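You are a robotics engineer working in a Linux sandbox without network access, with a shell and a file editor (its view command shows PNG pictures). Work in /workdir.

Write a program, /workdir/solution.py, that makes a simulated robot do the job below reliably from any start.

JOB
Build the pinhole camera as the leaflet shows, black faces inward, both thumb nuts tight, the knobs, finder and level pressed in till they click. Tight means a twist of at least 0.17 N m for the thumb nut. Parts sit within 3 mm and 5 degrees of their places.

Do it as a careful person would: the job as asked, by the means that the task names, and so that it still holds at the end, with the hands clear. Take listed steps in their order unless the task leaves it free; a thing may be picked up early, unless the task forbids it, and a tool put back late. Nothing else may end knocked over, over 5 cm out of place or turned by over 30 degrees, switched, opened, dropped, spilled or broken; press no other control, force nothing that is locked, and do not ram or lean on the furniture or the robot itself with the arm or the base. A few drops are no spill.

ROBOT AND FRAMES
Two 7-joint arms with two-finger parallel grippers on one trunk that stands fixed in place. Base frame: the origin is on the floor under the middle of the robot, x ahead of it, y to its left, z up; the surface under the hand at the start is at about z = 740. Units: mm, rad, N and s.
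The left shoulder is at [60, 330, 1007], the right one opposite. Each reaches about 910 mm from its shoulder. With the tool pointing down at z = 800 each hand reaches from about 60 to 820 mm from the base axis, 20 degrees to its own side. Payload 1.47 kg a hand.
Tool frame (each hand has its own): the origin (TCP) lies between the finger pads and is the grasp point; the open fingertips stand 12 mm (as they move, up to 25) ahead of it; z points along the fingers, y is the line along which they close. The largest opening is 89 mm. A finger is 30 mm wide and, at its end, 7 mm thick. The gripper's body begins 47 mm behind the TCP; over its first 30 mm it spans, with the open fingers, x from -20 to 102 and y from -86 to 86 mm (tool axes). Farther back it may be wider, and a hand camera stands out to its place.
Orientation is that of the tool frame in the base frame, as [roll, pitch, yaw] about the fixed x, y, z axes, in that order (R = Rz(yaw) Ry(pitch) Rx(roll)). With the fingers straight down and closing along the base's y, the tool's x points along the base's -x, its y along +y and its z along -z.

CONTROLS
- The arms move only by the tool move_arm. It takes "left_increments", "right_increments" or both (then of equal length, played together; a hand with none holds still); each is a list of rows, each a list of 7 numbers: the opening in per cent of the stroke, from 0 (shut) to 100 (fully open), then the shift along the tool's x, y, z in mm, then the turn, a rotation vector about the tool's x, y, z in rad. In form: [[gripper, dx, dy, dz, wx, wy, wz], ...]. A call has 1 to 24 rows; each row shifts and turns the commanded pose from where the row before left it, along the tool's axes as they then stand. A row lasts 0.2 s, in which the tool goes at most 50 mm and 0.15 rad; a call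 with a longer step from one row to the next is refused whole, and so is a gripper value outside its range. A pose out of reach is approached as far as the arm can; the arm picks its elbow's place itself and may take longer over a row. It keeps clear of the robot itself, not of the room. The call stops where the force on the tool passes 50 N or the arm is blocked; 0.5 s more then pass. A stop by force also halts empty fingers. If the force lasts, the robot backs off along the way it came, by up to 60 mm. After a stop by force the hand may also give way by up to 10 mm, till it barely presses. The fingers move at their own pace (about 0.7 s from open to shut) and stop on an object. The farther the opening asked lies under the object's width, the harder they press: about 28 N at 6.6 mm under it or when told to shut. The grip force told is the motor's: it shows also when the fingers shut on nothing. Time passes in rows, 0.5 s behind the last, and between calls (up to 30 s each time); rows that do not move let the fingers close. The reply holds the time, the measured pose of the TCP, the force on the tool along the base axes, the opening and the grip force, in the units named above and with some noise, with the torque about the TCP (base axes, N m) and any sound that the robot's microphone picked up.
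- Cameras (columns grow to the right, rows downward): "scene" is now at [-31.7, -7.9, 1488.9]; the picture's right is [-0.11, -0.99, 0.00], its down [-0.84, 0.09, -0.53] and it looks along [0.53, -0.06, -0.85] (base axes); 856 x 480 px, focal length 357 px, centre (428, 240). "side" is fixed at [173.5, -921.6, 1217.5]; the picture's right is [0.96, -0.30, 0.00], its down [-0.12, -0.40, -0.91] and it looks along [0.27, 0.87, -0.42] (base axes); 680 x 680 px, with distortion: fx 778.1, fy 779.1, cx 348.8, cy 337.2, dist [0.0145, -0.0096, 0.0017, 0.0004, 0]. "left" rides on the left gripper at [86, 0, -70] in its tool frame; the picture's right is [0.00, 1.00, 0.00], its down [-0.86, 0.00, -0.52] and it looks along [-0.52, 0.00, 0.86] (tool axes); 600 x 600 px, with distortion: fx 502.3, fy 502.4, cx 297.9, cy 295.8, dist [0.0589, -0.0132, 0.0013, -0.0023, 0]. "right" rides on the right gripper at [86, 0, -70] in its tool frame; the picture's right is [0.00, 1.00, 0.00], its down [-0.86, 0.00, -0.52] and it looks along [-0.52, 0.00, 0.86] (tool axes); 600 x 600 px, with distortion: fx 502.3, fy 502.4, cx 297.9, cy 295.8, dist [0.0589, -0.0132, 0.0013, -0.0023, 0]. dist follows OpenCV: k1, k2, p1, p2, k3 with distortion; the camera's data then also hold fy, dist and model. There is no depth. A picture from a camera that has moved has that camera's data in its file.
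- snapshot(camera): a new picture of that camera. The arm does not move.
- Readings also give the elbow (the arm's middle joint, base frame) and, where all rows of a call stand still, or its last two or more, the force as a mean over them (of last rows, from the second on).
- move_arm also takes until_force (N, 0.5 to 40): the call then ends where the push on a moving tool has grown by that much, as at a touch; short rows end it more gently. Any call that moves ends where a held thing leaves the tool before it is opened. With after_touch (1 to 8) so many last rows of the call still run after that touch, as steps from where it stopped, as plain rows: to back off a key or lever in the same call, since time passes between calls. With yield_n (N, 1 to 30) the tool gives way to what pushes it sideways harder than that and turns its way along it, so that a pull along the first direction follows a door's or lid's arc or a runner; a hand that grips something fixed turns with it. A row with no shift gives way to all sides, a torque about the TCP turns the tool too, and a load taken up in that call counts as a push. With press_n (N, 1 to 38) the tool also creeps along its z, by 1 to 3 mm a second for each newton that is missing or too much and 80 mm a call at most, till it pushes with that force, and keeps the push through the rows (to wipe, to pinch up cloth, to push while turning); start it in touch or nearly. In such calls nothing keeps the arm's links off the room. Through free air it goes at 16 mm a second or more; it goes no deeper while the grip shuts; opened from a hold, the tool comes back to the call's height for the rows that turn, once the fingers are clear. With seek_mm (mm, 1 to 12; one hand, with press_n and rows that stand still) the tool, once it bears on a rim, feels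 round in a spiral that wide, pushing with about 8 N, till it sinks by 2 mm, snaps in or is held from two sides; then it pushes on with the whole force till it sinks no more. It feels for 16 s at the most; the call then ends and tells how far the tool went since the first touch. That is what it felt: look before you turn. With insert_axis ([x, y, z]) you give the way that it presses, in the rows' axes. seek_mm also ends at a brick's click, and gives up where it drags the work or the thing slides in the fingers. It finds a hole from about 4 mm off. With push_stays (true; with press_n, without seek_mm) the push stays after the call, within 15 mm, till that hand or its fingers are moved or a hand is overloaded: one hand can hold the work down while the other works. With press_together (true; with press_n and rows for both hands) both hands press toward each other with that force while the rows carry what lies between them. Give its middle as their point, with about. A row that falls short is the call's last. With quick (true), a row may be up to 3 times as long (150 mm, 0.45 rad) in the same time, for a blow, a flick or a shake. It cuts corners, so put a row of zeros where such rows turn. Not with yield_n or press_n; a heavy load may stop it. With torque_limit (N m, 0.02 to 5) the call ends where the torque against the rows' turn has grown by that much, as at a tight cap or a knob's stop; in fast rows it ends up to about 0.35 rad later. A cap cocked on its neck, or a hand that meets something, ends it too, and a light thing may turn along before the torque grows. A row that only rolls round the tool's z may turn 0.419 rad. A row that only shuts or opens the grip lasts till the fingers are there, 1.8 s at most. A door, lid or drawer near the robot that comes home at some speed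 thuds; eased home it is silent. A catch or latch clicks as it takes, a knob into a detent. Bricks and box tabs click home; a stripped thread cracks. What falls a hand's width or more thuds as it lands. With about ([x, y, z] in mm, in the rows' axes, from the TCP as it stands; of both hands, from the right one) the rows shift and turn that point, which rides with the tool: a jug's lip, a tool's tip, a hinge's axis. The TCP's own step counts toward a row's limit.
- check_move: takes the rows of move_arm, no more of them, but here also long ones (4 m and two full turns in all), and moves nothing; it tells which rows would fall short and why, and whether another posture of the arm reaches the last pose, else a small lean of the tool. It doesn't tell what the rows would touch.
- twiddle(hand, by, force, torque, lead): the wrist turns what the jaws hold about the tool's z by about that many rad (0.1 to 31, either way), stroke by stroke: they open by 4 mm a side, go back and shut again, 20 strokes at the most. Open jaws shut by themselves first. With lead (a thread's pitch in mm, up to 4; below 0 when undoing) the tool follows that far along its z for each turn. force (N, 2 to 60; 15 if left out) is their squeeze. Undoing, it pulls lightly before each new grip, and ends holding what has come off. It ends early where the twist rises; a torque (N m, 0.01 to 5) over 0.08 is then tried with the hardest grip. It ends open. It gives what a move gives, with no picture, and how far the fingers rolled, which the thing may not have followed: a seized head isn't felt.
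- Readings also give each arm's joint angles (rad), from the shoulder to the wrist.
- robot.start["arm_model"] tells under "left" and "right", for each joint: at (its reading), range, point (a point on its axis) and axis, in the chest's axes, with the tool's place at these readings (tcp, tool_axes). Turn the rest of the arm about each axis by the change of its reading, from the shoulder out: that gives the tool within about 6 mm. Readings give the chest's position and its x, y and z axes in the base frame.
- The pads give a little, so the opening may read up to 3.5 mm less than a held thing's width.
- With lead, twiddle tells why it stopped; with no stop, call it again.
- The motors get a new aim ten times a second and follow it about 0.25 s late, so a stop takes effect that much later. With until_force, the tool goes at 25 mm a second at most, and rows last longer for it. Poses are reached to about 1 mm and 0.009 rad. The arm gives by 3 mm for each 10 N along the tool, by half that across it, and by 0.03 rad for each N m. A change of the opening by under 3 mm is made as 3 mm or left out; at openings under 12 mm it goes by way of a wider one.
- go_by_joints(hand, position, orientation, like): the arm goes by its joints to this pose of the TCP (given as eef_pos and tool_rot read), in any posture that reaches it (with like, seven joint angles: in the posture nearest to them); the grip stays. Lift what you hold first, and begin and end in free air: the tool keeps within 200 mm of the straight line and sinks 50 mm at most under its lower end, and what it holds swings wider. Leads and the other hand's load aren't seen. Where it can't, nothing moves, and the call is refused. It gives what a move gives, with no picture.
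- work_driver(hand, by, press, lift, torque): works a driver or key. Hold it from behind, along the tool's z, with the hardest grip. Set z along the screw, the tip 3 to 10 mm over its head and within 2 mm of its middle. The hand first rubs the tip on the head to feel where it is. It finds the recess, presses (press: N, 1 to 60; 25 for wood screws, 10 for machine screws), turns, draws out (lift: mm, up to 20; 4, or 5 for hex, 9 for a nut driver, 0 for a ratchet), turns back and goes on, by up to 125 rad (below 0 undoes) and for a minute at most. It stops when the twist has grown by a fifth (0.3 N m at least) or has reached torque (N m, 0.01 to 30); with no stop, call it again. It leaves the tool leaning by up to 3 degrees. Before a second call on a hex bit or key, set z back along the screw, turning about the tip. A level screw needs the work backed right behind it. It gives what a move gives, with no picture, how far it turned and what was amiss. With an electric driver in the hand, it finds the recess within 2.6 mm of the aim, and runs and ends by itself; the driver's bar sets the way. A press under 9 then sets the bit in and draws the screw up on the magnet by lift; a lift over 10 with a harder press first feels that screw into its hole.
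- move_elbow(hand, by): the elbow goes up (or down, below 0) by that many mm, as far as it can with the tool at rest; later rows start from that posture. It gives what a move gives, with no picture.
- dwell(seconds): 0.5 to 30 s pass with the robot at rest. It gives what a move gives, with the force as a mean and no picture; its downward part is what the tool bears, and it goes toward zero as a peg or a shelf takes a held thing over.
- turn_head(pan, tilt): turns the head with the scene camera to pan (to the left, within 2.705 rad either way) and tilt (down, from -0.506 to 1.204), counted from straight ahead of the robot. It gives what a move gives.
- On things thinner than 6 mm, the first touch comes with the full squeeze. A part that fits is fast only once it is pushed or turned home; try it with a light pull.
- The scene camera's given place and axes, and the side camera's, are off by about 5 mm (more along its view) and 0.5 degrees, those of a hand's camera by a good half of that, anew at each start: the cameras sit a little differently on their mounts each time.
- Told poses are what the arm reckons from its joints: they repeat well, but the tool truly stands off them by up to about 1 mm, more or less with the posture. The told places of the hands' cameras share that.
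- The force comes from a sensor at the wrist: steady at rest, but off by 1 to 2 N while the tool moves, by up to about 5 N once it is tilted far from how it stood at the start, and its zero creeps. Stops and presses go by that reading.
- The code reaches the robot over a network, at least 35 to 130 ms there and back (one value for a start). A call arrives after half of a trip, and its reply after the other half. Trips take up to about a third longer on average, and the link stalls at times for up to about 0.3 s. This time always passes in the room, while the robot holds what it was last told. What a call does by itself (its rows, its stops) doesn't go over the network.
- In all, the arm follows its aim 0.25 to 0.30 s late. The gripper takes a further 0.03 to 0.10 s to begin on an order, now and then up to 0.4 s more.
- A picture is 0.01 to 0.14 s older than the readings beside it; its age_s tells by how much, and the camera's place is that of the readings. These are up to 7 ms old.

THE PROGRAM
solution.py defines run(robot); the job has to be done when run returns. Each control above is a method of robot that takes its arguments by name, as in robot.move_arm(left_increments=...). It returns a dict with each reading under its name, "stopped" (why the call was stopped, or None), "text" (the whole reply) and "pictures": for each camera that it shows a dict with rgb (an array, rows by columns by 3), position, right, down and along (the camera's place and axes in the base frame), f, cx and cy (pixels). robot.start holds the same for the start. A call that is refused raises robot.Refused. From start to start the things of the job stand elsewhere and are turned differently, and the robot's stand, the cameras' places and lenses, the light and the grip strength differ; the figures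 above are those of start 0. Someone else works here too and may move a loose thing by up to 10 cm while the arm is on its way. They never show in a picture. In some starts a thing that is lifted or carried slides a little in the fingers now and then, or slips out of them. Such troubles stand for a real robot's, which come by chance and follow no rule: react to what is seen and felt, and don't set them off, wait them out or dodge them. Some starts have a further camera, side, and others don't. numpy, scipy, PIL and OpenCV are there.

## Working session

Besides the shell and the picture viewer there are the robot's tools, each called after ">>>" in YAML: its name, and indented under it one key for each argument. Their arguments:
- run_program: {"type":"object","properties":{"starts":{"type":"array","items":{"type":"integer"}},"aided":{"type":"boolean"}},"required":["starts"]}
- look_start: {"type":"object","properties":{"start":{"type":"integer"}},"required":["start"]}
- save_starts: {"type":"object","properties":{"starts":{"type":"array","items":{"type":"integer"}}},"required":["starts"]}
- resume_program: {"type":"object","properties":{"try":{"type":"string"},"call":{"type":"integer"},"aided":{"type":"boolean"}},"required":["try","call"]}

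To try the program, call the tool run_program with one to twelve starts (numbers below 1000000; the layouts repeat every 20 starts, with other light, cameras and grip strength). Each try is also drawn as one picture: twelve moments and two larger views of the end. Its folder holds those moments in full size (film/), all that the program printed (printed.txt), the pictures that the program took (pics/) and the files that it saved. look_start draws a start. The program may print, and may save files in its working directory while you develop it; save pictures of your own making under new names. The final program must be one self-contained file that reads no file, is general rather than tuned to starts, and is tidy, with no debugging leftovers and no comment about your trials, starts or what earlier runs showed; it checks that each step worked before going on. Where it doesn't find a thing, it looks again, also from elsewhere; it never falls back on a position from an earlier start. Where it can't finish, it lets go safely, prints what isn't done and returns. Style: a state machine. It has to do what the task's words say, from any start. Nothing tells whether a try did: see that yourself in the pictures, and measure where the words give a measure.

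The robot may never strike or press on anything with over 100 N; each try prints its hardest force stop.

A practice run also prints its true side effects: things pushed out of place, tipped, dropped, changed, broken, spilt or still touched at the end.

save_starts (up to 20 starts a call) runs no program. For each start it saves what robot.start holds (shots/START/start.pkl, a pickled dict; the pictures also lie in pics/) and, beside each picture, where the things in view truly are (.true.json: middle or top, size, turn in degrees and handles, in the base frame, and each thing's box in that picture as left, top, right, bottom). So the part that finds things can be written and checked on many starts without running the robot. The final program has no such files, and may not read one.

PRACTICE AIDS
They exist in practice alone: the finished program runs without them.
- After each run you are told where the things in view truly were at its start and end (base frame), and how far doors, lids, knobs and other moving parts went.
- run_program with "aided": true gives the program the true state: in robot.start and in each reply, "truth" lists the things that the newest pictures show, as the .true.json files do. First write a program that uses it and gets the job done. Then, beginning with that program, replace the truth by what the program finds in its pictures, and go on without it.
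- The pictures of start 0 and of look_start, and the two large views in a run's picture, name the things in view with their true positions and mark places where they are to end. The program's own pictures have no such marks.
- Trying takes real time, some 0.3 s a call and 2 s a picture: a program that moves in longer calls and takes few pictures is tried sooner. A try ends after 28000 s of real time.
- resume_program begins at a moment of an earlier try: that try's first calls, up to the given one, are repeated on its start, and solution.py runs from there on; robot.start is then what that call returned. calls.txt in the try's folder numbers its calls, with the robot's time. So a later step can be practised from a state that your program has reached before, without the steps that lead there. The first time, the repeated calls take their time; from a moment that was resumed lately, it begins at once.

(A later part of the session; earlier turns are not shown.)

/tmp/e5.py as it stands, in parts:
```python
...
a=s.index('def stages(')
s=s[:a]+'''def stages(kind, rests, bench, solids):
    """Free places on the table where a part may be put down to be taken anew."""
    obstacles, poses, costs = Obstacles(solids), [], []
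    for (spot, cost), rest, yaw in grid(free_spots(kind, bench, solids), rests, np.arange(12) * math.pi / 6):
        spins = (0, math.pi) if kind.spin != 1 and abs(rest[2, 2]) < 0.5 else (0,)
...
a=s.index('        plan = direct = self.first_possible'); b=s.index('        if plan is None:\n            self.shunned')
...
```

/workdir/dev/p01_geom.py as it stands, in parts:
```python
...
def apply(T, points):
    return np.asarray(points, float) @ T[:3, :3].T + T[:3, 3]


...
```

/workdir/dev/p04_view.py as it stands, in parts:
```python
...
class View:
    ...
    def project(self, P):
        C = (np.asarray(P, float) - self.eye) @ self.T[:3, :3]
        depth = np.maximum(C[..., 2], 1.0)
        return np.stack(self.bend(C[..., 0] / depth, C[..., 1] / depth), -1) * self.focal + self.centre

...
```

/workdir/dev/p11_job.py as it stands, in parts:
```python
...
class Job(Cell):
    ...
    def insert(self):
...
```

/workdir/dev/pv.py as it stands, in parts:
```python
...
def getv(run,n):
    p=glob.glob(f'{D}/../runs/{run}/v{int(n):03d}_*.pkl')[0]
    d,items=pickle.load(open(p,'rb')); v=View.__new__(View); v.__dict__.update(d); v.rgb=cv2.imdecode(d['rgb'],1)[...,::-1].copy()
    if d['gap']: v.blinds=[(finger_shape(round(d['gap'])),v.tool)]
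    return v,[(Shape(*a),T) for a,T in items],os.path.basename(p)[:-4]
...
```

```bash
cd /workdir/dev; export OMP_NUM_THREADS=1; cat ls.sh lg.sh st.sh; ./ls.sh 037_start83 9 170 'XXXX' | head -40; grep -h "told apart" /workdir/runs/03[67]_*/log.txt | cut -c1-100 | head -150 | awk '{printf "%s | ", $0} NR%2==0 {print ""}'
```

```text
#!/bin/bash
# ls.sh run step [width]: log of one step, compact
awk -v s="$2" '/^CHECKPOINT/{on=($3==s)} on' /workdir/runs/$1/log.txt | grep -v '^== ' | grep -Ev "${4:-^$}" | sed 's/^STOPPED move_arm stopped in row.*changed by as much.*/stop/; s/^pic v0*\([0-9]*\).*/#\1/; s/^CHECKPOINT/CK/' | cut -c1-${3:-150} | tr '\n' '|'; echo
#!/bin/bash
# lg.sh rundir [from-step]: compact log
awk -v s="${2:-0}" '/^CHECKPOINT/{on=($3>=s)} on||s==0||/TROUBLE|CRASH|Error/' /workdir/runs/$1/log.txt | grep -v '^== ' | sed 's/^STOPPED move_arm stopped in row.*changed by as much.*/stop/; s/^pic v0*\([0-9]*\).*/#\1/; s/^CHECKPOINT/\nCK/' | cut -c1-${3:-230} | tr '\n' '|' | sed 's/||/\n/g'; echo
#!/bin/bash
# per-step retries and verify supports
for r in "$@"; do echo -n "$r: "; awk '/^CHECKPOINT/{if(n!="")printf "%s%s r%d %s| ",n,s,r,v; n=substr($4,1,4); r=0; v=""; s=""} /^retry/{r++} /^plan.*STAGE/{s=s"S"} /^verify/{v=$(NF-1)} /^TROUBLE|^CRASH/{s=s"!"} END{printf "%s%s r%d %s\n",n,s,r,v}' /workdir/runs/$r/log.txt; done
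CK step 9 window panel call 293|told apart (0.00 0.00) 0.00 0.00|inspect window panel moved [-1.6 0.3 0.0] 179.99 zz 1.00 merit 1.98 1.00 0.99 -0.96|#44|plan window panel  left 1.51 tip [0.0 0.0 49.0] tilts 0.00 0.00 gap 22 early 0.00|approach window panel moved [0.3 -0.1 0.0] 0.08 zz 1.00 merit 1.87 1.00 0.97 -0.25|#45|gap 6.10 6 [0.3 0.0 0.8]|load [-0.3 0.1 -0.1] [-0.0 0.1] 0.91 38.65|loose [-1.0 0.0 -0.0] [0.0 -0.0] 0.98 44.63|lead 5.98 needs 10.47|base [-0.2 -0.1 1.8] -0.37 0.39 55.07|base moved? [-0.2 -0.1 1.8] (0.39 54.57)|host [-0.1 -0.3 0.3] 0.17 0.47|#46|load [-0.0 -0.0 -0.1] [-0.0 -0.0] 0.91 39.10|base [-0.0 0.1 1.3] 0.00 0.36 50.24|base moved? [-0.0 0.1 1.3] (0.36 50.15)|host [-0.1 -0.3 0.0] 0.16 0.36|#47|aligned [-0.2 -0.0] [-0.2 0.0 -0.0]|lowered -0.07 [-0.5 -0.3] [-0.7 0.8 4.1]|base [-0.3 -0.0 1.0] 0.13 0.43 77.36|base moved? [-0.3 -0.0 1.0] (0.43 77.43)|verify [-0.2 0.0 0.4] [0.0 0.1 -0.0] 0.97 68.67|#48|
told apart (22.34 -6.26) 0.04 -1396.83 | told apart (1.43 -0.48) -0.02 -95.42 | 
told apart (-1.63 -0.24) -0.06 -145.31 | told apart (-1.47 -0.70) -0.03 -149.60 | 
told apart (9.65 -3.55) -0.03 0.00 | told apart (7.59 -6.30) 0.00 -327.87 | 
told apart (-1.10 -4.34) -0.13 -296.77 | told apart (0.18 -7.35) -0.15 -431.61 | 
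told apart (65.25 -4.66) -0.01 -2209.40 | told apart (25.78 0.00) -0.02 -2476.32 | 
told apart (9.73 -3.13) -0.03 0.00 | told apart (15.30 0.00) -0.08 -268.06 | 
told apart (11.21 -6.20) -0.04 -348.67 | told apart (19.95 -24.42) -0.14 -670.31 | 
told apart (12.59 -6.00) -0.02 -384.29 | told apart (11.66 -6.30) -0.09 -445.03 | 
told apart (2.32 -4.53) -0.14 -391.27 | told apart (-1.04 -4.73) -0.09 -501.79 | 
told apart (-27.26 -30.89) 0.00 1832.41 | told apart (61.35 -5.72) 0.02 -2136.51 | 
told apart (1.15 -3.93) -0.06 -145.73 | told apart (1.76 -4.78) 0.00 8.79 | 
told apart (9.70 -1.56) -0.03 0.00 | told apart (40.74 6.58) 0.14 -259.00 | 
told apart (3.49 -7.87) -0.08 -150.66 | told apart (59.89 0.00) 0.08 -9327.12 | 
told apart (9.67 -3.81) -0.04 0.00 | told apart (-2.49 -1.27) -0.01 -14.51 | 
told apart (-31.75 -29.74) -0.01 81.81 | told apart (4.31 -4.71) -0.12 -442.31 | 
told apart (3.80 -12.50) -0.18 -617.92 | told apart (8.07 -7.02) 0.12 -1267.75 | 
told apart (15.80 -10.95) 0.07 -1390.13 | told apart (16.42 -2.99) 0.03 -31.63 | 
told apart (0.66 -4.32) -0.04 -137.95 | told apart (-8.16 -1.19) -0.04 145.55 | 
told apart (-2.78 -13.02) -0.04 -84.08 | told apart (9.66 -3.84) -0.03 0.00 | 
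told apart (-3.88 -1.13) -0.14 -15.05 | told apart (-3.09 -1.17) -0.09 -31.68 | 
told apart (9.62 -3.87) -0.03 0.00 | told apart (1.35 -4.80) -0.14 -411.30 | 
told apart (17.85 -0.62) -0.16 -764.40 | told apart (3.05 -9.90) -0.16 -204.67 | 
told apart (-2.46 11.31) -0.03 0.00 | told apart (-7.71 1.87) -0.04 138.39 | 
told apart (9.66 -3.68) -0.03 0.00 | told apart (3.01 -7.34) -0.14 -540.33 | 
told apart (3.42 -3.13) -0.14 -88.05 | told apart (9.65 -4.03) -0.03 0.00 | 
told apart (14.54 -4.27) -0.01 -22.75 | told apart (0.81 -8.16) 0.00 -149.30 | 
told apart (-33.00 0.00) 0.01 400.49 | told apart (-8.69 -12.60) 0.01 630.16 | 
told apart (-3.13 0.24) -0.04 139.81 | told apart (-2.27 -3.59) -0.04 -175.38 | 
told apart (-7.78 0.19) -0.05 108.18 | told apart (9.60 -3.88) -0.03 0.00 | 
told apart (4.12 -4.14) -0.11 -427.38 | told apart (17.30 -4.42) -0.00 -655.74 | 
told apart (9.10 -3.80) -0.03 0.00 | told apart (-2.68 -2.34) -0.10 -479.26 | 
told apart (-0.71 -7.15) -0.14 -800.52 | told apart (2.52 -1.20) -0.20 -53.50 | 
told apart (1.10 0.69) -0.00 -5.65 | told apart (41.46 11.89) -0.12 -1968.75 | 
told apart (64.26 35.00) -0.15 -88.60 | told apart (63.65 40.54) -0.08 -34.19 | 
told apart (0.00 0.00) -0.01 0.00 | told apart (0.00 0.00) -0.00 0.00 | 
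told apart (0.00 0.00) -0.00 0.00 | told apart (0.00 0.00) 0.00 0.00 | 
told apart (-3.38 0.00) 0.04 0.00 | told apart (-0.60 0.00) 0.00 0.00 | 
told apart (0.00 0.00) 0.00 0.00 | told apart (0.00 0.00) 0.00 0.00 | 
told apart (0.00 0.00) -0.00 0.00 | told apart (0.00 0.00) 0.00 0.00 | 
told apart (0.00 0.00) -0.00 0.00 | told apart (0.00 0.00) -0.01 0.00 | 
told apart (-2.33 0.00) 0.09 0.00 | told apart (0.00 0.00) -0.00 0.00 | 
told apart (0.00 0.00) -0.00 0.00 | told apart (1.45 -1.31) -0.22 60.72 | 
told apart (9.52 -3.45) -0.03 0.00 | told apart (-23.04 -19.50) -0.00 -7.85 | 
told apart (-43.74 -49.03) -0.01 -34.19 | told apart (7.85 -6.42) -0.06 -419.84 | 
told apart (13.65 -5.75) -0.04 -441.48 | told apart (10.83 -5.24) -0.12 0.00 | 
told apart (9.57 -3.83) -0.03 0.00 | told apart (0.89 -8.15) -0.18 -158.94 | 
told apart (10.02 -8.68) -0.07 -5.66 | told apart (9.70 -2.42) -0.03 0.00 | 
told apart (8.32 0.00) -0.07 0.00 | told apart (8.45 -5.20) -0.16 0.00 | 
told apart (1.96 -1.22) -0.18 -196.06 | told apart (9.57 -3.63) -0.03 0.00 | 
told apart (15.71 -6.30) -0.06 -434.06 | told apart (41.53 -6.26) 0.08 -2052.68 | 
told apart (-0.16 -0.55) -0.14 -42.19 | told apart (9.49 -3.83) -0.03 0.00 | 
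told apart (15.56 -5.21) -0.07 -499.31 | told apart (-0.58 -1.66) -0.23 9.73 | 
told apart (-1.88 -0.54) -0.16 -1.17 | told apart (9.65 -3.95) -0.03 0.00 | 
told apart (19.57 0.00) -0.02 -246.56 | told apart (33.38 -17.13) -0.18 -543.01 | 
told apart (20.84 -5.58) -0.03 -382.91 | told apart (2.25 -4.09) -0.18 -254.12 | 
told apart (-0.67 -7.12) -0.15 -492.91 | told apart (12.67 -5.05) 0.20 -3056.44 | 
told apart (0.00 0.00) 0.00 0.00 | told apart (9.59 -4.03) -0.03 0.00 | 
told apart (-27.59 -25.50) -0.00 -130.82 | told apart (-48.00 -54.30) 0.00 -165.75 | 
told apart (10.26 -11.55) -0.14 -654.07 | told apart (27.07 0.00) -0.04 -2875.38 | 
told apart (9.59 -3.33) -0.03 0.00 | told apart (0.00 0.00) -0.12 -93.67 | 
told apart (0.00 -4.90) -0.15 -104.51 | told apart (-20.70 -4.04) 0.01 82.22 | 
told apart (-31.46 -9.83) 0.00 36.57 | told apart (19.04 -3.26) -0.07 -365.92 | 
told apart (16.56 -5.93) -0.07 -267.84 | told apart (24.57 -23.81) -0.13 -619.74 | 
told apart (14.50 -6.00) -0.04 -379.07 | told apart (16.71 -6.30) -0.11 -432.29 | 
told apart (2.49 -1.20) -0.23 -95.85 | told apart (21.80 0.00) -0.07 -2004.11 | 
told apart (9.63 -4.01) -0.03 0.00 | told apart (27.79 -16.30) -0.09 -657.17 | 
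told apart (3.45 -8.97) -0.17 -189.25 | told apart (8.10 -19.19) -0.19 -368.77 | 
told apart (43.77 -6.27) -0.03 -2050.38 | told apart (9.73 -4.04) -0.03 0.00 | 
told apart (-6.60 -6.00) 0.03 22.25 | told apart (3.10 0.00) -0.04 77.43 | 
told apart (19.86 0.00) -0.03 -251.02 | told apart (19.00 -6.30) -0.08 -414.97 | 
told apart (17.93 -6.00) -0.04 -269.10 | told apart (-3.66 -3.92) -0.10 -422.20 | 
told apart (2.56 -1.18) -0.18 -75.68 | told apart (9.55 -2.42) -0.03 0.00 | 
told apart (2.77 0.00) 0.01 0.00 | told apart (4.24 -2.69) -0.09 0.00 | 
told apart (7.19 0.00) -0.03 0.00 | told apart (7.33 -4.28) -0.05 0.00 | 
told apart (0.11 3.60) -0.03 -338.58 | told apart (1.95 -0.55) -0.15 -520.41 | 
```

```bash
cd /workdir/dev; cat p03_parts.py
```

```text
# ---------------------------------------------------------------- the kit
# A part's frame is that of the finished camera: x to the right as seen from the front, y to the
# back, z up from the part's seat.

DECK, WALL, POST = 14.0, 70.0, 101.0
LID = DECK + WALL + 8.0
QUARTER = math.pi / 2
BOTH = (-1, 1)


def hole(x, y, z, diameter, axis=2, paint="black"):
    return (np.array([x, y, z], float), diameter, axis, paint)


def base_shape():
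    solids = [box(179.1, 79.0, (0, DECK), "walnut"), box(139.4, 43.2, (DECK, DECK + 0.1), "black"),
              box(60.2, (-39.8, -39.5), (2, DECK - 2), "white")]
    pins = ((80, 13, 9.5, 3.4), (80, -13, 9.5, 3.4), (53, 0, 10, 3), (31, -15.2, 14, 2.5),
            (31, 2, 14, 2.5), (31, 16, 30, 2.6))
    for k in BOTH:
        solids += [cyl(d, (DECK, DECK + h), "brass", (k * x, y)) for x, y, h, d in pins]
        solids.append(cyl(5.5, (DECK, POST - 0.5), "steel", (k * 80, 0)))
    return Shape(solids)


def tray_shape():
    solids = [box(249.9, 209.8, (0, 18), "pine")] + [box((k * 62, k * 70), (40, 95), (18, 28), "pine") for k in BOTH]
    solids += [cyl(2.6, (18, 36), "brass", (x, -75)) for x in (35, 95)]
    return Shape(solids, [hole(x, -10, 18, d) for x, d in ((-95, 6), (-35, 6), (30, 9.4), (95, 6))], step=4)


def block_shape():
    solids = [box((-10, 5), 65.8, (0, WALL), "walnut"), box((5, 10), 43, (0, WALL), "walnut"),
              box((10, 10.1), 42, (2, WALL - 1), "black")]
    solids += [box((5, 10), (k * 28.5, k * 32.9), (0, WALL), "walnut") for k in BOTH]
    holes = [hole(0, 0, WALL, 7), hole(0, 0, 0, 7)] + [hole(0, k * 13, 0, 6) for k in BOTH]
    return Shape(solids, holes, step=2.0)


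def panel_shape(front):
    """A side panel, lined with black on its +y face; the front one has rails on both faces."""
    solids = [box(148.6, 5.8, (0, 69.7), "pine"), box(138, (2.9, 3.0), (2, 68.7), "black")]
    if not front:
        return Shape(solids, [hole(0, y, 35, 17, 1, "red") for y in (-2.9, 3.0)], step=2.0)
    for k, (way, paint) in itertools.product(BOTH, ((-1, "brass"), (1, "black"))):
        solids += [box((k * 15.5, k * 18.9), (way * 2.9, way * 7), (0, 66), paint),
                   box((k * 12, k * 18.9), (way * 7, way * 9), (0, 66), paint)]
    return Shape(solids, [hole(0, y, 35, 17.8, 1, "steel") for y in (-2.9, 3.0)], step=2.0)


def top_shape():
    holes = [hole(k * 80, 0, z, 7) for k in BOTH for z in (0, 8)]
    holes += [hole(k * 53, 0, z, 5.3) for k in BOTH for z in (0, 8)] + [hole(27.5, 0, 8, 5.3)]
    corners = [(4.55 * a, 4.55 * b, 8) for a, b in ((-1, -1), (1, -1), (1, 1), (-1, 1))]
    return Shape([box(180, 55.8, (0, 8), "walnut"), box(139, 43, (-0.05, 0), "black")], holes,
                 list(zip(corners, corners[1:] + corners[:1])), step=2.0)


def finder_shape():
    solids = [box(27.6, 18, (0, 4.5), "green"), box(27.6, 18, (23, 25.6), "green"),
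              box(7.8, 7.8, (-6.5, 0), "steel")]
    solids += [box((k * 9.4, k * 13.8), 18, (4.5, 23), "green") for k in BOTH]
    return Shape(solids, step=1.2)


def tube(layers, bore):
    """Coaxial cylinders (diameter, top, paint), one on the other, with a bore through them."""
    bottoms = [0] + [top for _, top, _ in layers]
    return Shape([cyl(d, (z, top), paint) for z, (d, top, paint) in zip(bottoms, layers)],
                 [hole(0, 0, 0, bore), hole(0, 0, bottoms[-1], bore)], step=1.5)


class Jaw:
    """A way to pinch a part along one of its axes, over width, on faces that are rectangles
    (u0, u1, v0, v1), with the fingers aimed at one of the points aims (u, v). u and v are the other
    two axes in their order; frame has them for its x and z. A pinch along z starts at bottom."""

    def __init__(self, axis, width, faces, aims, cost=0.0, bottom=0.0):
        self.axis, self.width, self.faces, self.aims, self.cost = axis, width, faces, aims, cost
        u, v = np.delete(np.eye(3), axis, 0)
        self.frame = pose(UP * (bottom + width / 2) * (axis == 2), np.column_stack([u, cross(v, u), v]))


class Kind:
    """A sort of thing.

    tints: the paints that show where it is. rests: how it can lie, as turns from upright; the
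    first few (usual) are the likely ones, and stands are those in which it may be put down.
    spin: its likeness under turns about z (1, 2 or 0 for round). entry: heights over its seat
    where it meets something to go on or into; hosts names such parts. fall: how far over its
    seat it may be let go.
    """

    def __init__(self, name, shape, tints, rests=((0, 0, 0),), spin=1, ends_alike=False,
                 jaws=(), entry=(), fall=0.0, usual=1, stands=((0, 0, 0),), hosts=()):
        self.name, self.shape, self.spin, self.jaws = name, shape, spin, jaws
        self.tints = [PAINT[t] for t in tints.split()]
        self.rests, self.usual = [rot(r) for r in rests], usual
        self.stands, self.hosts = [rot(r) for r in stands], hosts
        self.ends_alike, self.entry, self.fall = ends_alike, entry, fall

    def likenesses(self):
        """The poses in which it looks as it does at rest."""
        count = self.spin or 24
        spins = [turn(z=2 * math.pi * i / count) for i in range(count)]
        if self.ends_alike:
            spins += [shift(z=self.shape.hi[2]) @ turn(y=math.pi) @ S for S in spins]
        return spins


UPRIGHT, OVER = (0, 0, 0), (math.pi, 0, 0)
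BACK, FACE = (-QUARTER, 0, 0), (QUARTER, 0, 0)
LEFT, RIGHT = (0, -QUARTER, 0), (0, QUARTER, 0)


def grid(*ranges):
    return list(itertools.product(*ranges))


def rod_jaw(width, height):
    return Jaw(1, width, [(-1, 1, 0, height)], grid((-7, 0), (height, height - 9, height / 2)))


def slab_jaws(axis, thickness, width, height):
    """Across a slab's faces at its top, or across its narrow sides."""
    aims = [(0, height), (0, height - 10), (0, height / 2), (0, 12)]
    return (Jaw(axis, thickness, [(-width / 2, width / 2, 0, height)], aims[:2]),
            Jaw(1 - axis, width, [(-thickness / 2, thickness / 2, 0, height)], aims, 1.5))


def end_jaw(bottom, top, side):
    """From end to end, for a part that lies too close to something to be taken by its sides."""
    return Jaw(2, top - bottom, [(-side, side, -side, side)], grid((0, -5, 5), (0,)), 1.5, bottom)


RAILS = Jaw(0, 37.8, [(-9, -3, 0, 66), (3, 9, 0, 66)], grid((-15, -14, 14, 15), (44, 54)), 1.0)
KINDS = {kind.name: kind for kind in (
    Kind("rack", Shape([box(279.7, 209.7, (0, 22), "pine"), cyl(3, (22, 40), "brass", (95, -75))], step=4), "pine"),
    Kind("tray", tray_shape(), "pine"),
    Kind("leaflet", Shape([box(423.8, (0, 2), (0, 303), "print")], step=8), "white", [(-math.radians(30), 0, 0)]),
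    Kind("base", base_shape(), "walnut black"),
    Kind("roller", Shape([cyl(10.5, (0, 64), "steel")], [hole(0, 0, z, d, paint=paint) for z in (0, 64)
                                                        for d, paint in ((10.5, "white"), (4.7, "black"))], step=1.5), "white", (UPRIGHT, RIGHT), 0, True,
         [rod_jaw(10.5, 64), end_jaw(0, 64, 4)], (30,), 6),
    Kind("baffle", Shape([box(7.9, 28.8, (0, 68.5), "black")], step=1.5), "black",
         (UPRIGHT, RIGHT, BACK), 2, False, (*slab_jaws(0, 8, 29, 68.5), end_jaw(0, 68.5, 4)), (14,), 6),
    Kind("film roll", tube([(24.7, 1.5, "black"), (24.4, 23.5, "red"), (24.4, 41.5, "white"),
                            (24.4, 63.5, "red"), (24.7, 65, "steel")], 6.3),
         "red", (UPRIGHT, RIGHT), 0, True, [rod_jaw(25, 65), end_jaw(0, 65, 8)], (10,), 3),
    Kind("spool", tube([(25, 1.3, "white"), (12, 63.5, "white"), (25, 64.8, "white")], 6),
         "white", (UPRIGHT, RIGHT), 0, True,
         [Jaw(1, 25, [(-1, 1, 52, 65)], [(0, 65)]), Jaw(1, 12, [(-1, 1, 2, 63)], [(0, 36)], 1.0),
          end_jaw(0, 64.8, 8)],
         (10,), 3),
    Kind("end block", block_shape(), "walnut", (UPRIGHT, LEFT, RIGHT, BACK, FACE), 1, False,
         (Jaw(1, 66, [(-10, 10, 0, 70)], [(0, 70), (0, 58), (0, 35), (0, 12)]),
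          Jaw(0, 20, [(-21, 21, 0, 70)], [(0, 70), (0, 35), (-33, 35), (33, 35)], 1.0), end_jaw(0, 70, 10)),
         (POST - DECK, 9.5), 2),
    Kind("front panel", panel_shape(True), "pine black", (UPRIGHT, BACK, FACE), 1, False,
         (Jaw(1, 18, [(-19, -12, 0, 66), (12, 19, 0, 66)], [(0, 70)]), RAILS), (WALL,), 2, usual=3,
         hosts=("end block",)),
    Kind("window panel", panel_shape(False), "pine black", (UPRIGHT, BACK, FACE), 1, False,
         (Jaw(1, 6, [(-74, 74, 0, 70)], [(0, 70)]), Jaw(2, 70, [(-74, 74, -3, 3)], grid((-56, -44, 44, 56), (0,)), 1.5)),
         (WALL,), 2, stands=(), hosts=("end block",)),
    Kind("pinhole plate", Shape([box(29.9, 2.4, (0, 68.7), "brass")], step=1.5), "brass",
         (UPRIGHT, BACK), 2, False, slab_jaws(1, 2.5, 30, 68.7), (66,), 18, stands=(BACK,),
         hosts=("front panel",)),
    Kind("top plate", top_shape(), "walnut", (UPRIGHT, OVER), 1, False,
         [Jaw(1, 56, [(-90, 90, 0, 8)], grid((0, -25, 25, -50, 50), (8, 5)))], (POST - DECK - WALL,), 8),
    Kind("thumb nut", Shape([cyl(25, (3.3, 14), "brass"), cyl(14, (0, 3.3), "brass")],
                            [hole(0, 0, 14, 7), hole(0, 0, 0, 7)], step=1.2), "brass",
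         (UPRIGHT, (0, 0.85, 0), RIGHT, OVER), 0, False,
         [Jaw(1, 25, [(-1, 1, 3.3, 14)], grid((-4, -2, 0, 3, 6), (2, 5, 8, 11, 14)))],
         (POST - LID,), 0, stands=(UPRIGHT, RIGHT)),
    Kind("knob", Shape([cyl(24.4, (3, 15.8), "grey"), cyl(13.8, (0, 3), "grey"),
                        cyl(3.8, (-15, 0), "steel")], [hole(0, 0, 15.8, 23.1, paint="grey")], step=1.2), "grey",
         (RIGHT, OVER, (0, 1.05, 0)), 0, False,
         [Jaw(1, 24.4, [(-1, 1, 3, 15.8)], grid((-4, -2, 0, 3), (4, 7, 10, 13, 16))),
          Jaw(1, 4, [(-1, 1, -15, 0)], grid((-2, 0, 2), (-13, -11, -9, -7))), end_jaw(-15, 15.8, 2.5)], (15,), 4, 3,
         stands=(RIGHT,), hosts=("top plate",)),
    Kind("level", Shape([cyl(18.8, (0, 11.8), "steel"), cyl(4.4, (-6.3, 0), "steel")],
                        [hole(0, 0, 12.6, d, paint="lime") for d in (15.8, 7.7)], step=1.2), "lime",
         (UPRIGHT, RIGHT, OVER, (0, 0.66, 0)), 0, False,
         [Jaw(1, 19, [(-1, 1, 0, 12)], grid((-4, -2, 0, 3, 6), (0, 3, 6, 9, 12, 14))), end_jaw(-6.5, 12, 2.5)],
         (6.5,), 1, stands=(RIGHT,), hosts=("top plate",)),
    Kind("finder", finder_shape(), "green", (BACK, UPRIGHT, RIGHT, OVER, (0, 0.487, 0)), 2, False,
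         (Jaw(0, 28, [(-9, 9, 0, 25.7)], grid((-9, -6, -3, 0), (13, 17, 21, 25.7))),
          Jaw(1, 18, [(-13.5, 13.5, 0, 25.7)], grid((-8, -4, 0), (13, 19, 25.7))), end_jaw(-6.7, 25.6, 4)), (7,), 2,
         stands=(BACK,), hosts=("top plate",)),
    Kind("shutter", Shape([box(29.6, 3.25, (0, 83.6), "blue"), box(29.6, 7.8, (83.6, 96), "blue")],
                          step=1.5), "blue", (UPRIGHT, BACK), 2, False,
         (Jaw(1, 8, [(-15, 15, 84, 96)], [(0, 96)]),
          Jaw(0, 30, [(-1.5, 1.5, 0, 84), (-4, 4, 84, 96)], [(0, 96), (0, 48)] + grid((-8, -7, 7, 8), (90, 96)), 1.5)),
         (66,), 6,
         stands=(BACK,), hosts=("front panel",)),
)}

PROP = Kind("prop", Shape([box(440, (0, 240), (0, 3), "print"), box(440, (100, 240), (3, 160), "print")], step=50), "")

# Where the kit's holders keep their parts, in the holder's frame.
SLOTS = {
    "rack": [("baffle", shift(x, -75, 4) @ turn(z=QUARTER)) for x in (-95, -15)]
    + [("spool", shift(95, -75, 22)), ("front panel", shift(-50, 5, 4)),
       ("window panel", shift(-50, 80, 4)), ("pinhole plate", shift(95, 5, 4)),
       ("shutter", shift(95, 80, 4))],
    "tray": [("roller", shift(x, -75, 18)) for x in (35, 95)] + [("top plate", shift(0, 67.3, 28))],
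}

# The leaflet's steps in their order: each part with its seat in the base's frame.
STEPS = (
    [("roller", shift(k * 31, 16, DECK)) for k in BOTH]
    + [("baffle", shift(k * 31, -6.6, DECK)) for k in BOTH]
    + [("film roll", shift(-53, 0, DECK)), ("spool", shift(53, 0, DECK)),
       ("end block", shift(-80, 0, DECK)), ("end block", shift(80, 0, DECK) @ turn(z=math.pi)),
       ("front panel", shift(0, -25, DECK)), ("window panel", shift(0, 25, DECK) @ turn(z=math.pi)),
       ("pinhole plate", shift(0, -20, DECK)), ("top plate", shift(0, 0, DECK + WALL))]
    + [("thumb nut", shift(k * 80, 0, LID)) for k in BOTH]
    + [("knob", shift(k * 53, 0, LID)) for k in BOTH]
    + [("level", shift(27.5, 0, LID)), ("finder", shift(0, 0, LID)), ("shutter", shift(0, -30, DECK))])
```

```bash
cd /workdir/runs; grep -B1 -H "^inspect window panel\|^inspect top plate\|^inspect front panel" 03[3-7]_*/log.txt | grep -v '^--' | sed 's/\/log.txt[-:]/ /' | awk '/told/{t=$0; next} {a=$0; sub(/moved \[[^]]*\]/,"",a); split(t,x,"apart"); print a " || " x[2]; t=""}' | cut -c1-130 | awk '{ang=$5+0; if (ang>90 || $0 ~ /window/) print}'
```

```text
036_start64 inspect front panel  180.00 zz 0.00 merit 1.46 0.76 0.70 -0.89 ||  (1.43 -0.48) -0.02 -95.42
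036_start64 == inspect call 342 t 458 real 800 || 
036_start64 inspect window panel  0.24 zz 1.00 merit 1.63 0.78 0.85 -0.94 || 
036_start65 == inspect call 713 t 948 real 1507 || 
036_start65 inspect window panel  0.19 zz 1.00 merit 1.42 0.54 0.88 -0.81 ||  (25.78 0.00) -0.02 -2476.32
036_start66 == inspect call 317 t 449 real 756 || 
036_start66 inspect window panel  0.12 zz 1.00 merit 0.16 -0.61 0.76 -0.88 || 
036_start66 inspect window panel  0.32 zz 1.00 merit 1.37 0.80 0.57 -1.02 || 
036_start67 inspect window panel  0.17 zz 1.00 merit 1.67 0.82 0.85 -0.82 ||  (59.89 0.00) 0.08 -9327.12
036_start68 == inspect call 330 t 440 real 772 || 
036_start68 inspect window panel  0.12 zz 1.00 merit 1.81 0.90 0.91 -0.99 || 
036_start69 == inspect call 334 t 450 real 765 || 
036_start69 inspect window panel  0.09 zz 1.00 merit 0.32 -0.54 0.86 -0.94 || 
036_start69 inspect window panel  0.25 zz 1.00 merit 1.62 0.81 0.81 -0.81 || 
036_start70 == inspect call 275 t 370 real 651 || 
036_start70 == inspect call 279 t 383 real 674 || 
036_start70 == inspect call 283 t 392 real 692 || 
036_start70 == inspect call 287 t 403 real 714 || 
036_start70 == inspect call 291 t 413 real 733 || 
036_start70 == inspect call 295 t 422 real 748 || 
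036_start70 == inspect call 299 t 431 real 764 || 
036_start70 == inspect call 303 t 438 real 775 || 
036_start70 == inspect call 307 t 446 real 788 || 
036_start71 == inspect call 270 t 367 real 640 || 
036_start71 == inspect call 304 t 409 real 711 || 
036_start71 inspect window panel  0.21 zz 1.00 merit 1.67 0.82 0.86 -0.82 || 
036_start72 == inspect call 261 t 368 real 656 || 
036_start72 == inspect call 286 t 399 real 708 || 
036_start72 inspect window panel  0.18 zz 1.00 merit 1.50 0.70 0.80 -0.74 || 
036_start73 == inspect call 333 t 452 real 763 || 
036_start73 == inspect call 358 t 486 real 814 || 
036_start73 inspect window panel  0.18 zz 1.00 merit 1.68 0.80 0.88 -0.79 || 
036_start74 == inspect call 305 t 412 real 704 || 
036_start74 == inspect call 345 t 463 real 783 || 
036_start74 inspect window panel  0.15 zz 1.00 merit 1.69 0.81 0.88 -1.01 || 
036_start75 == inspect call 287 t 377 real 679 || 
036_start75 == inspect call 319 t 420 real 742 || 
036_start75 inspect window panel  0.21 zz 1.00 merit 1.68 0.79 0.89 -0.77 || 
037_start77 inspect front panel  179.76 zz 0.00 merit 1.61 0.83 0.78 -0.99 ||  (1.45 -1.31) -0.22 60.72
037_start77 == inspect call 371 t 497 real 821 || 
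037_start77 inspect window panel  0.22 zz 1.00 merit 1.69 0.87 0.82 -0.84 || 
037_start78 == inspect call 246 t 309 real 514 || 
037_start78 == inspect call 276 t 347 real 577 || 
037_start78 inspect window panel  0.15 zz 1.00 merit 1.62 0.78 0.84 -0.90 || 
037_start79 == inspect call 275 t 347 real 576 || 
037_start79 == inspect call 303 t 385 real 638 || 
037_start79 inspect window panel  0.19 zz 1.00 merit 1.64 0.83 0.81 -0.95 || 
037_start80 == inspect call 260 t 346 real 590 || 
037_start80 == inspect call 294 t 389 real 653 || 
037_start80 inspect window panel  0.27 zz 1.00 merit 1.68 0.82 0.86 -0.80 || 
037_start81 == inspect call 386 t 502 real 933 || 
037_start81 inspect window panel  0.10 zz 1.00 merit 0.12 -0.49 0.84 -0.03 || 
037_start81 inspect window panel  0.20 zz 1.00 merit 1.57 0.79 0.79 -1.13 || 
037_start82 == inspect call 369 t 481 real 778 || 
037_start82 inspect window panel  0.19 zz 1.00 merit 1.70 0.85 0.85 -0.95 || 
037_start83 inspect window panel  179.99 zz 1.00 merit 1.98 1.00 0.99 -0.96 ||  (0.00 0.00) 0.00 0.00
037_start85 == inspect call 236 t 323 real 553 || 
037_start85 inspect window panel  0.16 zz 1.00 merit 1.59 0.71 0.88 -0.92 ||  (27.07 0.00) -0.04 -2875.38
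037_start86 == inspect call 273 t 369 real 585 || 
037_start86 inspect window panel  0.29 zz 1.00 merit 1.52 0.63 0.89 -0.85 ||  (21.80 0.00) -0.07 -2004.11
037_start90 == inspect call 321 t 424 real 705 || 
037_start90 inspect window panel  0.25 zz 1.00 merit 1.70 0.81 0.89 -0.78 || 
037_start95 == inspect call 270 t 359 real 576 || 
037_start95 == inspect call 300 t 396 real 642 || 
037_start95 inspect window panel  0.22 zz 1.00 merit 1.67 0.80 0.87 -0.74 || 
```

```bash
cd /workdir/dev; export OMP_NUM_THREADS=1; ./ls.sh 037_start76 2 130 '^(load|base|host)' | cut -c1-3500; ls /workdir/runs/037_start76/ | grep '^v' | head -30 | tr '\n' ' '; cat pv.py
```

```text
CK step 2 baffle call 114|plan baffle  left 2.44 tip [0.0 0.0 47.5] tilts 0.00 0.00 gap 24 early 0.00|approach baffle moved [-0.8 -0.2 0.0] 0.15 zz 1.00 merit 1.64 0.95 0.68 -1.36|#13|gap 8.00 8 [-0.4 -0.2 0.3]|STOPPED move_arm stopped in row 15 (left hand): the held thing left the tool; the commanded pose is now the measured one|SOUND heard thud|TROUBLE carry the part has slipped out of the fingers|seek baffle [580.4 0.1 743.9] -0.00 1.67 0.96 0.71|#14|told apart (0.00 0.00) -0.01 0.00|inspect baffle moved [-0.6 0.4 0.0] 0.10 zz -0.00 merit 1.78 0.99 0.79 -0.68|#15|TROUBLE make_plan no way to take the baffle|#16|#17|#18|seek baffle [581.6 0.0 744.0] 0.00 1.40 0.99 0.77|#19|told apart (0.00 0.00) -0.00 0.00|inspect baffle moved [-1.1 0.5 -0.0] 0.04 zz -0.00 merit 1.91 0.98 0.93 -1.01|#20|TROUBLE make_plan no way to take the baffle|#21|#22|#23|#24|#25|#26|#27|seek baffle [595.8 93.6 766.0] 0.00 1.05 0.97 0.32|leaning 0.22 0.33 (2.35 0.25)|told apart (0.00 0.00) -0.00 0.00|inspect baffle NOT FOUND [-2.3 -0.2 0.0] 0.58 zz 0.00 merit 0.99 0.95 0.22 -0.10|#28|leaning 0.21 0.22 (6.59 0.20)|told apart (0.00 0.00) 0.00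 0.00|inspect baffle NOT FOUND [-2.1 -0.2 -0.0] 179.59 zz -0.00 merit 0.84 0.79 0.21 -0.12|#29|TROUBLE inspect the baffle isn't where it was seen|#30|#31|#32|seek baffle [538.3 -87.4 768.4] 0.00 1.21 0.74 0.47|#33|leaning 0.42 0.51 (1.76 0.12)|told apart (-3.38 0.00) 0.04 0.00|inspect baffle NOT FOUND [-9.4 9.5 -0.0] 179.84 zz 0.00 merit -0.03 -0.49 0.46 -1.11|#34|leaning 0.24 0.27 (0.95 0.05)|told apart (-0.60 0.00) 0.00 0.00|inspect baffle NOT FOUND [-9.4 9.8 -0.0] 179.96 zz 0.00 merit -0.34 -0.58 0.24 -0.87|#35|TROUBLE inspect the baffle isn't where it was seen|#36|#37|#38|#39|#40|#41|#42|seek baffle [580.4 0.3 744.0] 0.00 0.80 0.95 0.55|told apart (0.00 0.00) 0.00 0.00|inspect baffle moved [-0.2 -0.0 -0.0] 179.78 zz 0.00 merit 1.93 0.99 0.94 -0.94|#43|TROUBLE make_plan no way to take the baffle|#44|#45|#46|#47|#48|#49|#50|seek baffle [581.2 -0.0 744.0] -0.00 0.67 0.96 0.76|told apart (0.00 0.00) 0.00 0.00|inspect baffle moved [-1.0 0.4 0.0] 179.80 zz -0.00 merit 1.79 0.99 0.79 -0.67|#51|TROUBLE make_plan no way to take the baffle|#52|#53|#54|#55|#56|#57|#58|seek baffle [684.5 94.1 743.9] -0.00 1.12 0.78 0.33|leaning 0.51 0.80 (1.75 0.35)|told apart (0.00 0.00) -0.00 0.00|inspect baffle moved [-3.5 -4.7 0.0] 1.77 zz -0.00 merit 1.46 0.94 0.51 -0.60|#59|leaning 0.35 0.48 (8.01 0.34)|told apart (0.00 0.00) 0.00 0.00|inspect baffle moved [4.9 -3.0 -0.0] 178.76 zz -0.00 merit 1.02 0.67 0.35 -0.46|#60|plan baffle STAGE left 17.51 tip [-0.4 0.0 34.2] tilts 15.00 15.00 gap 45 early 1.00|approach baffle moved [-5.2 0.4 -0.0] 0.76 zz -0.00 merit 1.38 0.98 0.51 -0.22|#61|stop|TROUBLE grip the fingers met something|leaning 0.50 0.43 (15.94 0.16)|told apart (0.00 0.00) -0.00 0.00|inspect baffle moved [-0.9 -0.5 0.0] 0.88 zz -0.00 merit 1.43 0.98 0.50 -0.31|#62|leaning 0.49 0.42 (1.69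 0.20)|told apart (0.00 0.00) -0.01 0.00|inspect baffle moved [-0.6 -1.2 -0.0] 0.48 zz -0.00 merit 1.34 0.88 0.49 -0.34|#63|plan baffle STAGE left 17.23 tip [-0.4 0.0 34.2] tilts 14.96 15.00 gap 45 early 1.00|approach baffle moved [0.5 -1.1 0.0] 0.57 zz -0.00 merit 1.10 0.70 0.40 -0.46|#64|stop|TROUBLE grip the fingers met something|
v001_approach.pkl v002_sight.pkl v003_sight.pkl v004_verify.pkl v005_approach.pkl v006_search.pkl v007_inspect.pkl v008_inspect.pkl v009_approach.pkl v010_sight.pkl v011_sight.pkl v012_verify.pkl v013_approach.pkl v014_search.pkl v015_inspect.pkl v016_search.pkl v017_search.pkl v018_search.pkl v019_search.pkl v020_inspect.pkl v021_search.pkl v022_search.pkl v023_search.pkl v024_search.pkl v025_search.pkl v026_search.pkl v027_search.pkl v028_inspect.pkl v029_inspect.pkl v030_search.pkl # usage: pv.py rundir n1 n2 ... [-s scale] [-raw]: overlay montage of saved views -> ../v/a.png
from lib0 import *
import sys,glob
def getv(run,n):
    p=glob.glob(f'{D}/../runs/{run}/v{int(n):03d}_*.pkl')[0]
    d,items=pickle.load(open(p,'rb')); v=View.__new__(View); v.__dict__.update(d); v.rgb=cv2.imdecode(d['rgb'],1)[...,::-1].copy()
    if d['gap']: v.blinds=[(finger_shape(round(d['gap'])),v.tool)]
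    return v,[(Shape(*a),T) for a,T in items],os.path.basename(p)[:-4]
if __name__=='__main__':
    a=sys.argv[1:]; raw='-raw' in a; full='-full' in a; a=[x for x in a if x[0]!='-']; ims=[]; run=None
    for x in a:
        if 'start' in x: run=x; continue
        v,items,name=getv(run,x); sh,T=items[0]; c=apply(T,sh.middle); u=np.clip(v.project(c),60,540); r=int(max(60,min(300,1.35*sh.radius*502/norm(c-v.eye))))
        if full: u=np.array([300,300]); r=300
        x0,y0=[int(np.clip(q-r,0,600-2*r)) for q in u]; S=480 if len(a)<=7 else 360
        im=overlay(v,[] if raw else items,(x0,y0,x0+2*r,y0+2*r),S/(2*r)); cv2.putText(im,run[-7:]+' '+name,(2,12),0,.45,(255,255,0)); ims.append(im)
    mont(ims,min(len(ims),3 if len(ims)<=6 else 4),'../v/a.png')
```

```bash
cd /workdir/dev; export OMP_NUM_THREADS=1; python pv.py 037_start76 13 15 20 43 51 14 -raw
```

```text
(no output)
```

View /workdir/v/a.png

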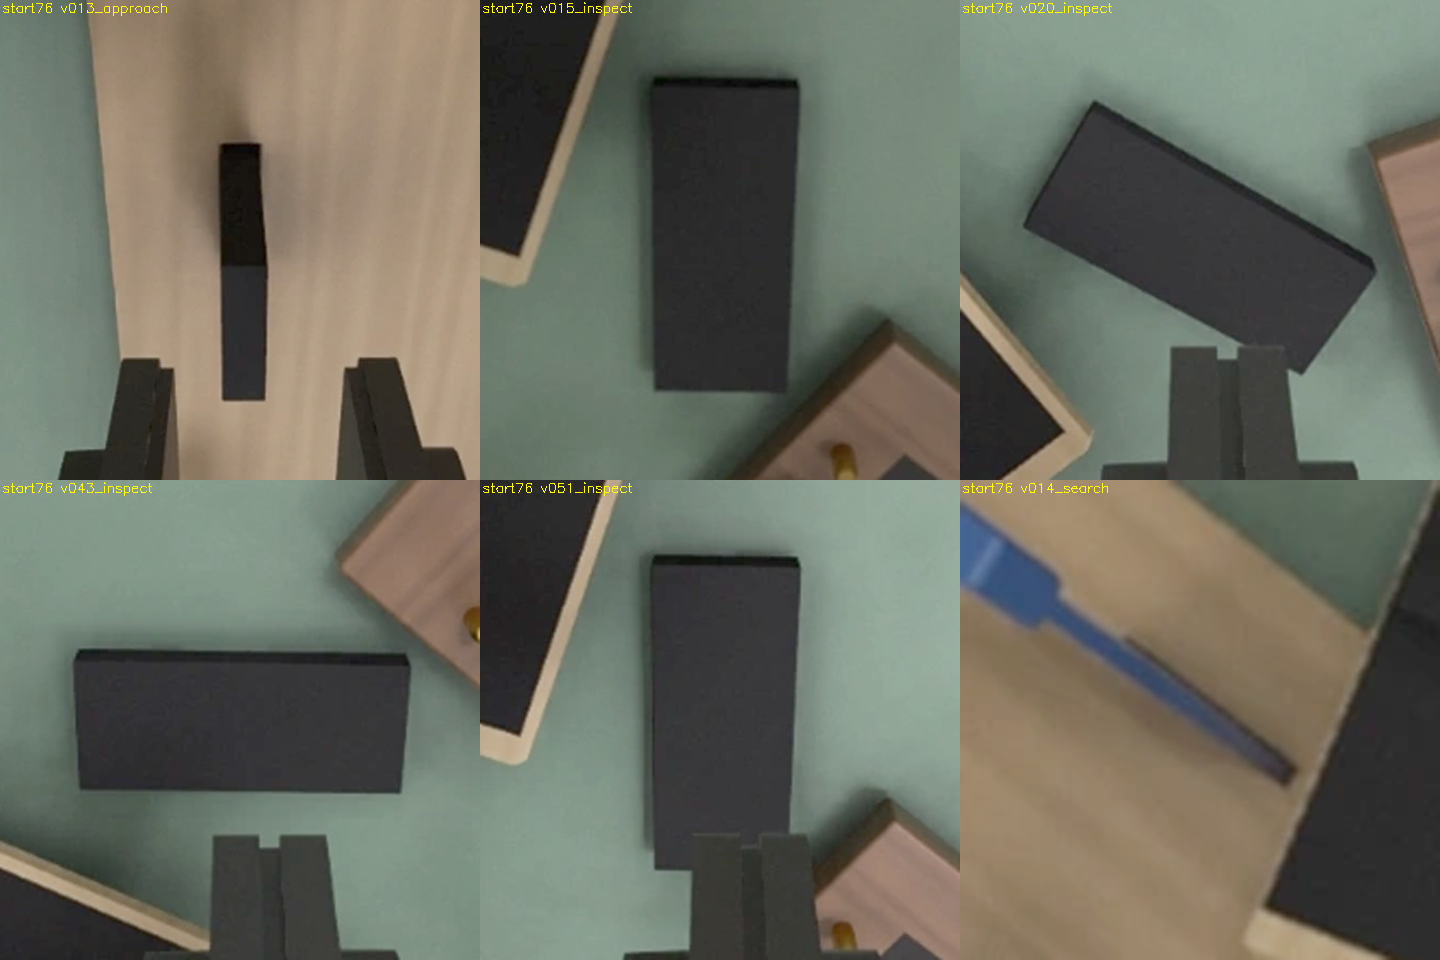

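```bash
cd /workdir/dev; export OMP_NUM_THREADS=1; cat > /tmp/e1.py <<'E'
import sys; sys.path.insert(0,'/workdir/dev')
from pv import *
ims=[]
for run,n in (('037_start76',13),('037_start76',15),('037_start76',20),('037_start76',43),('037_start76',51),('037_start80',9)):
    v,items,name=getv(run,n); sh,T=items[0]; c=apply(T,sh.middle); u=np.clip(v.project(c),110,490).astype(int)
    im=v.rgb[u[1]-105:u[1]+105,u[0]-105:u[0]+105].astype(np.float32)
    im=cv2.GaussianBlur(im,(0,0),0.8)
    im=np.clip(im*4.0,0,255).astype(np.uint8); ims.append(cv2.resize(im,(480,480),interpolation=cv2.INTER_CUBIC))
cv2.imwrite('/workdir/v/a.png',np.vstack([np.hstack(ims[:3]),np.hstack(ims[3:])])[...,::-1])
E
python /tmp/e1.py; grep -l "seek baffle" /workdir/runs/*/log.txt
```

```text
/workdir/runs/024_start44/log.txt
/workdir/runs/026_start60/log.txt
/workdir/runs/037_start76/log.txt
```

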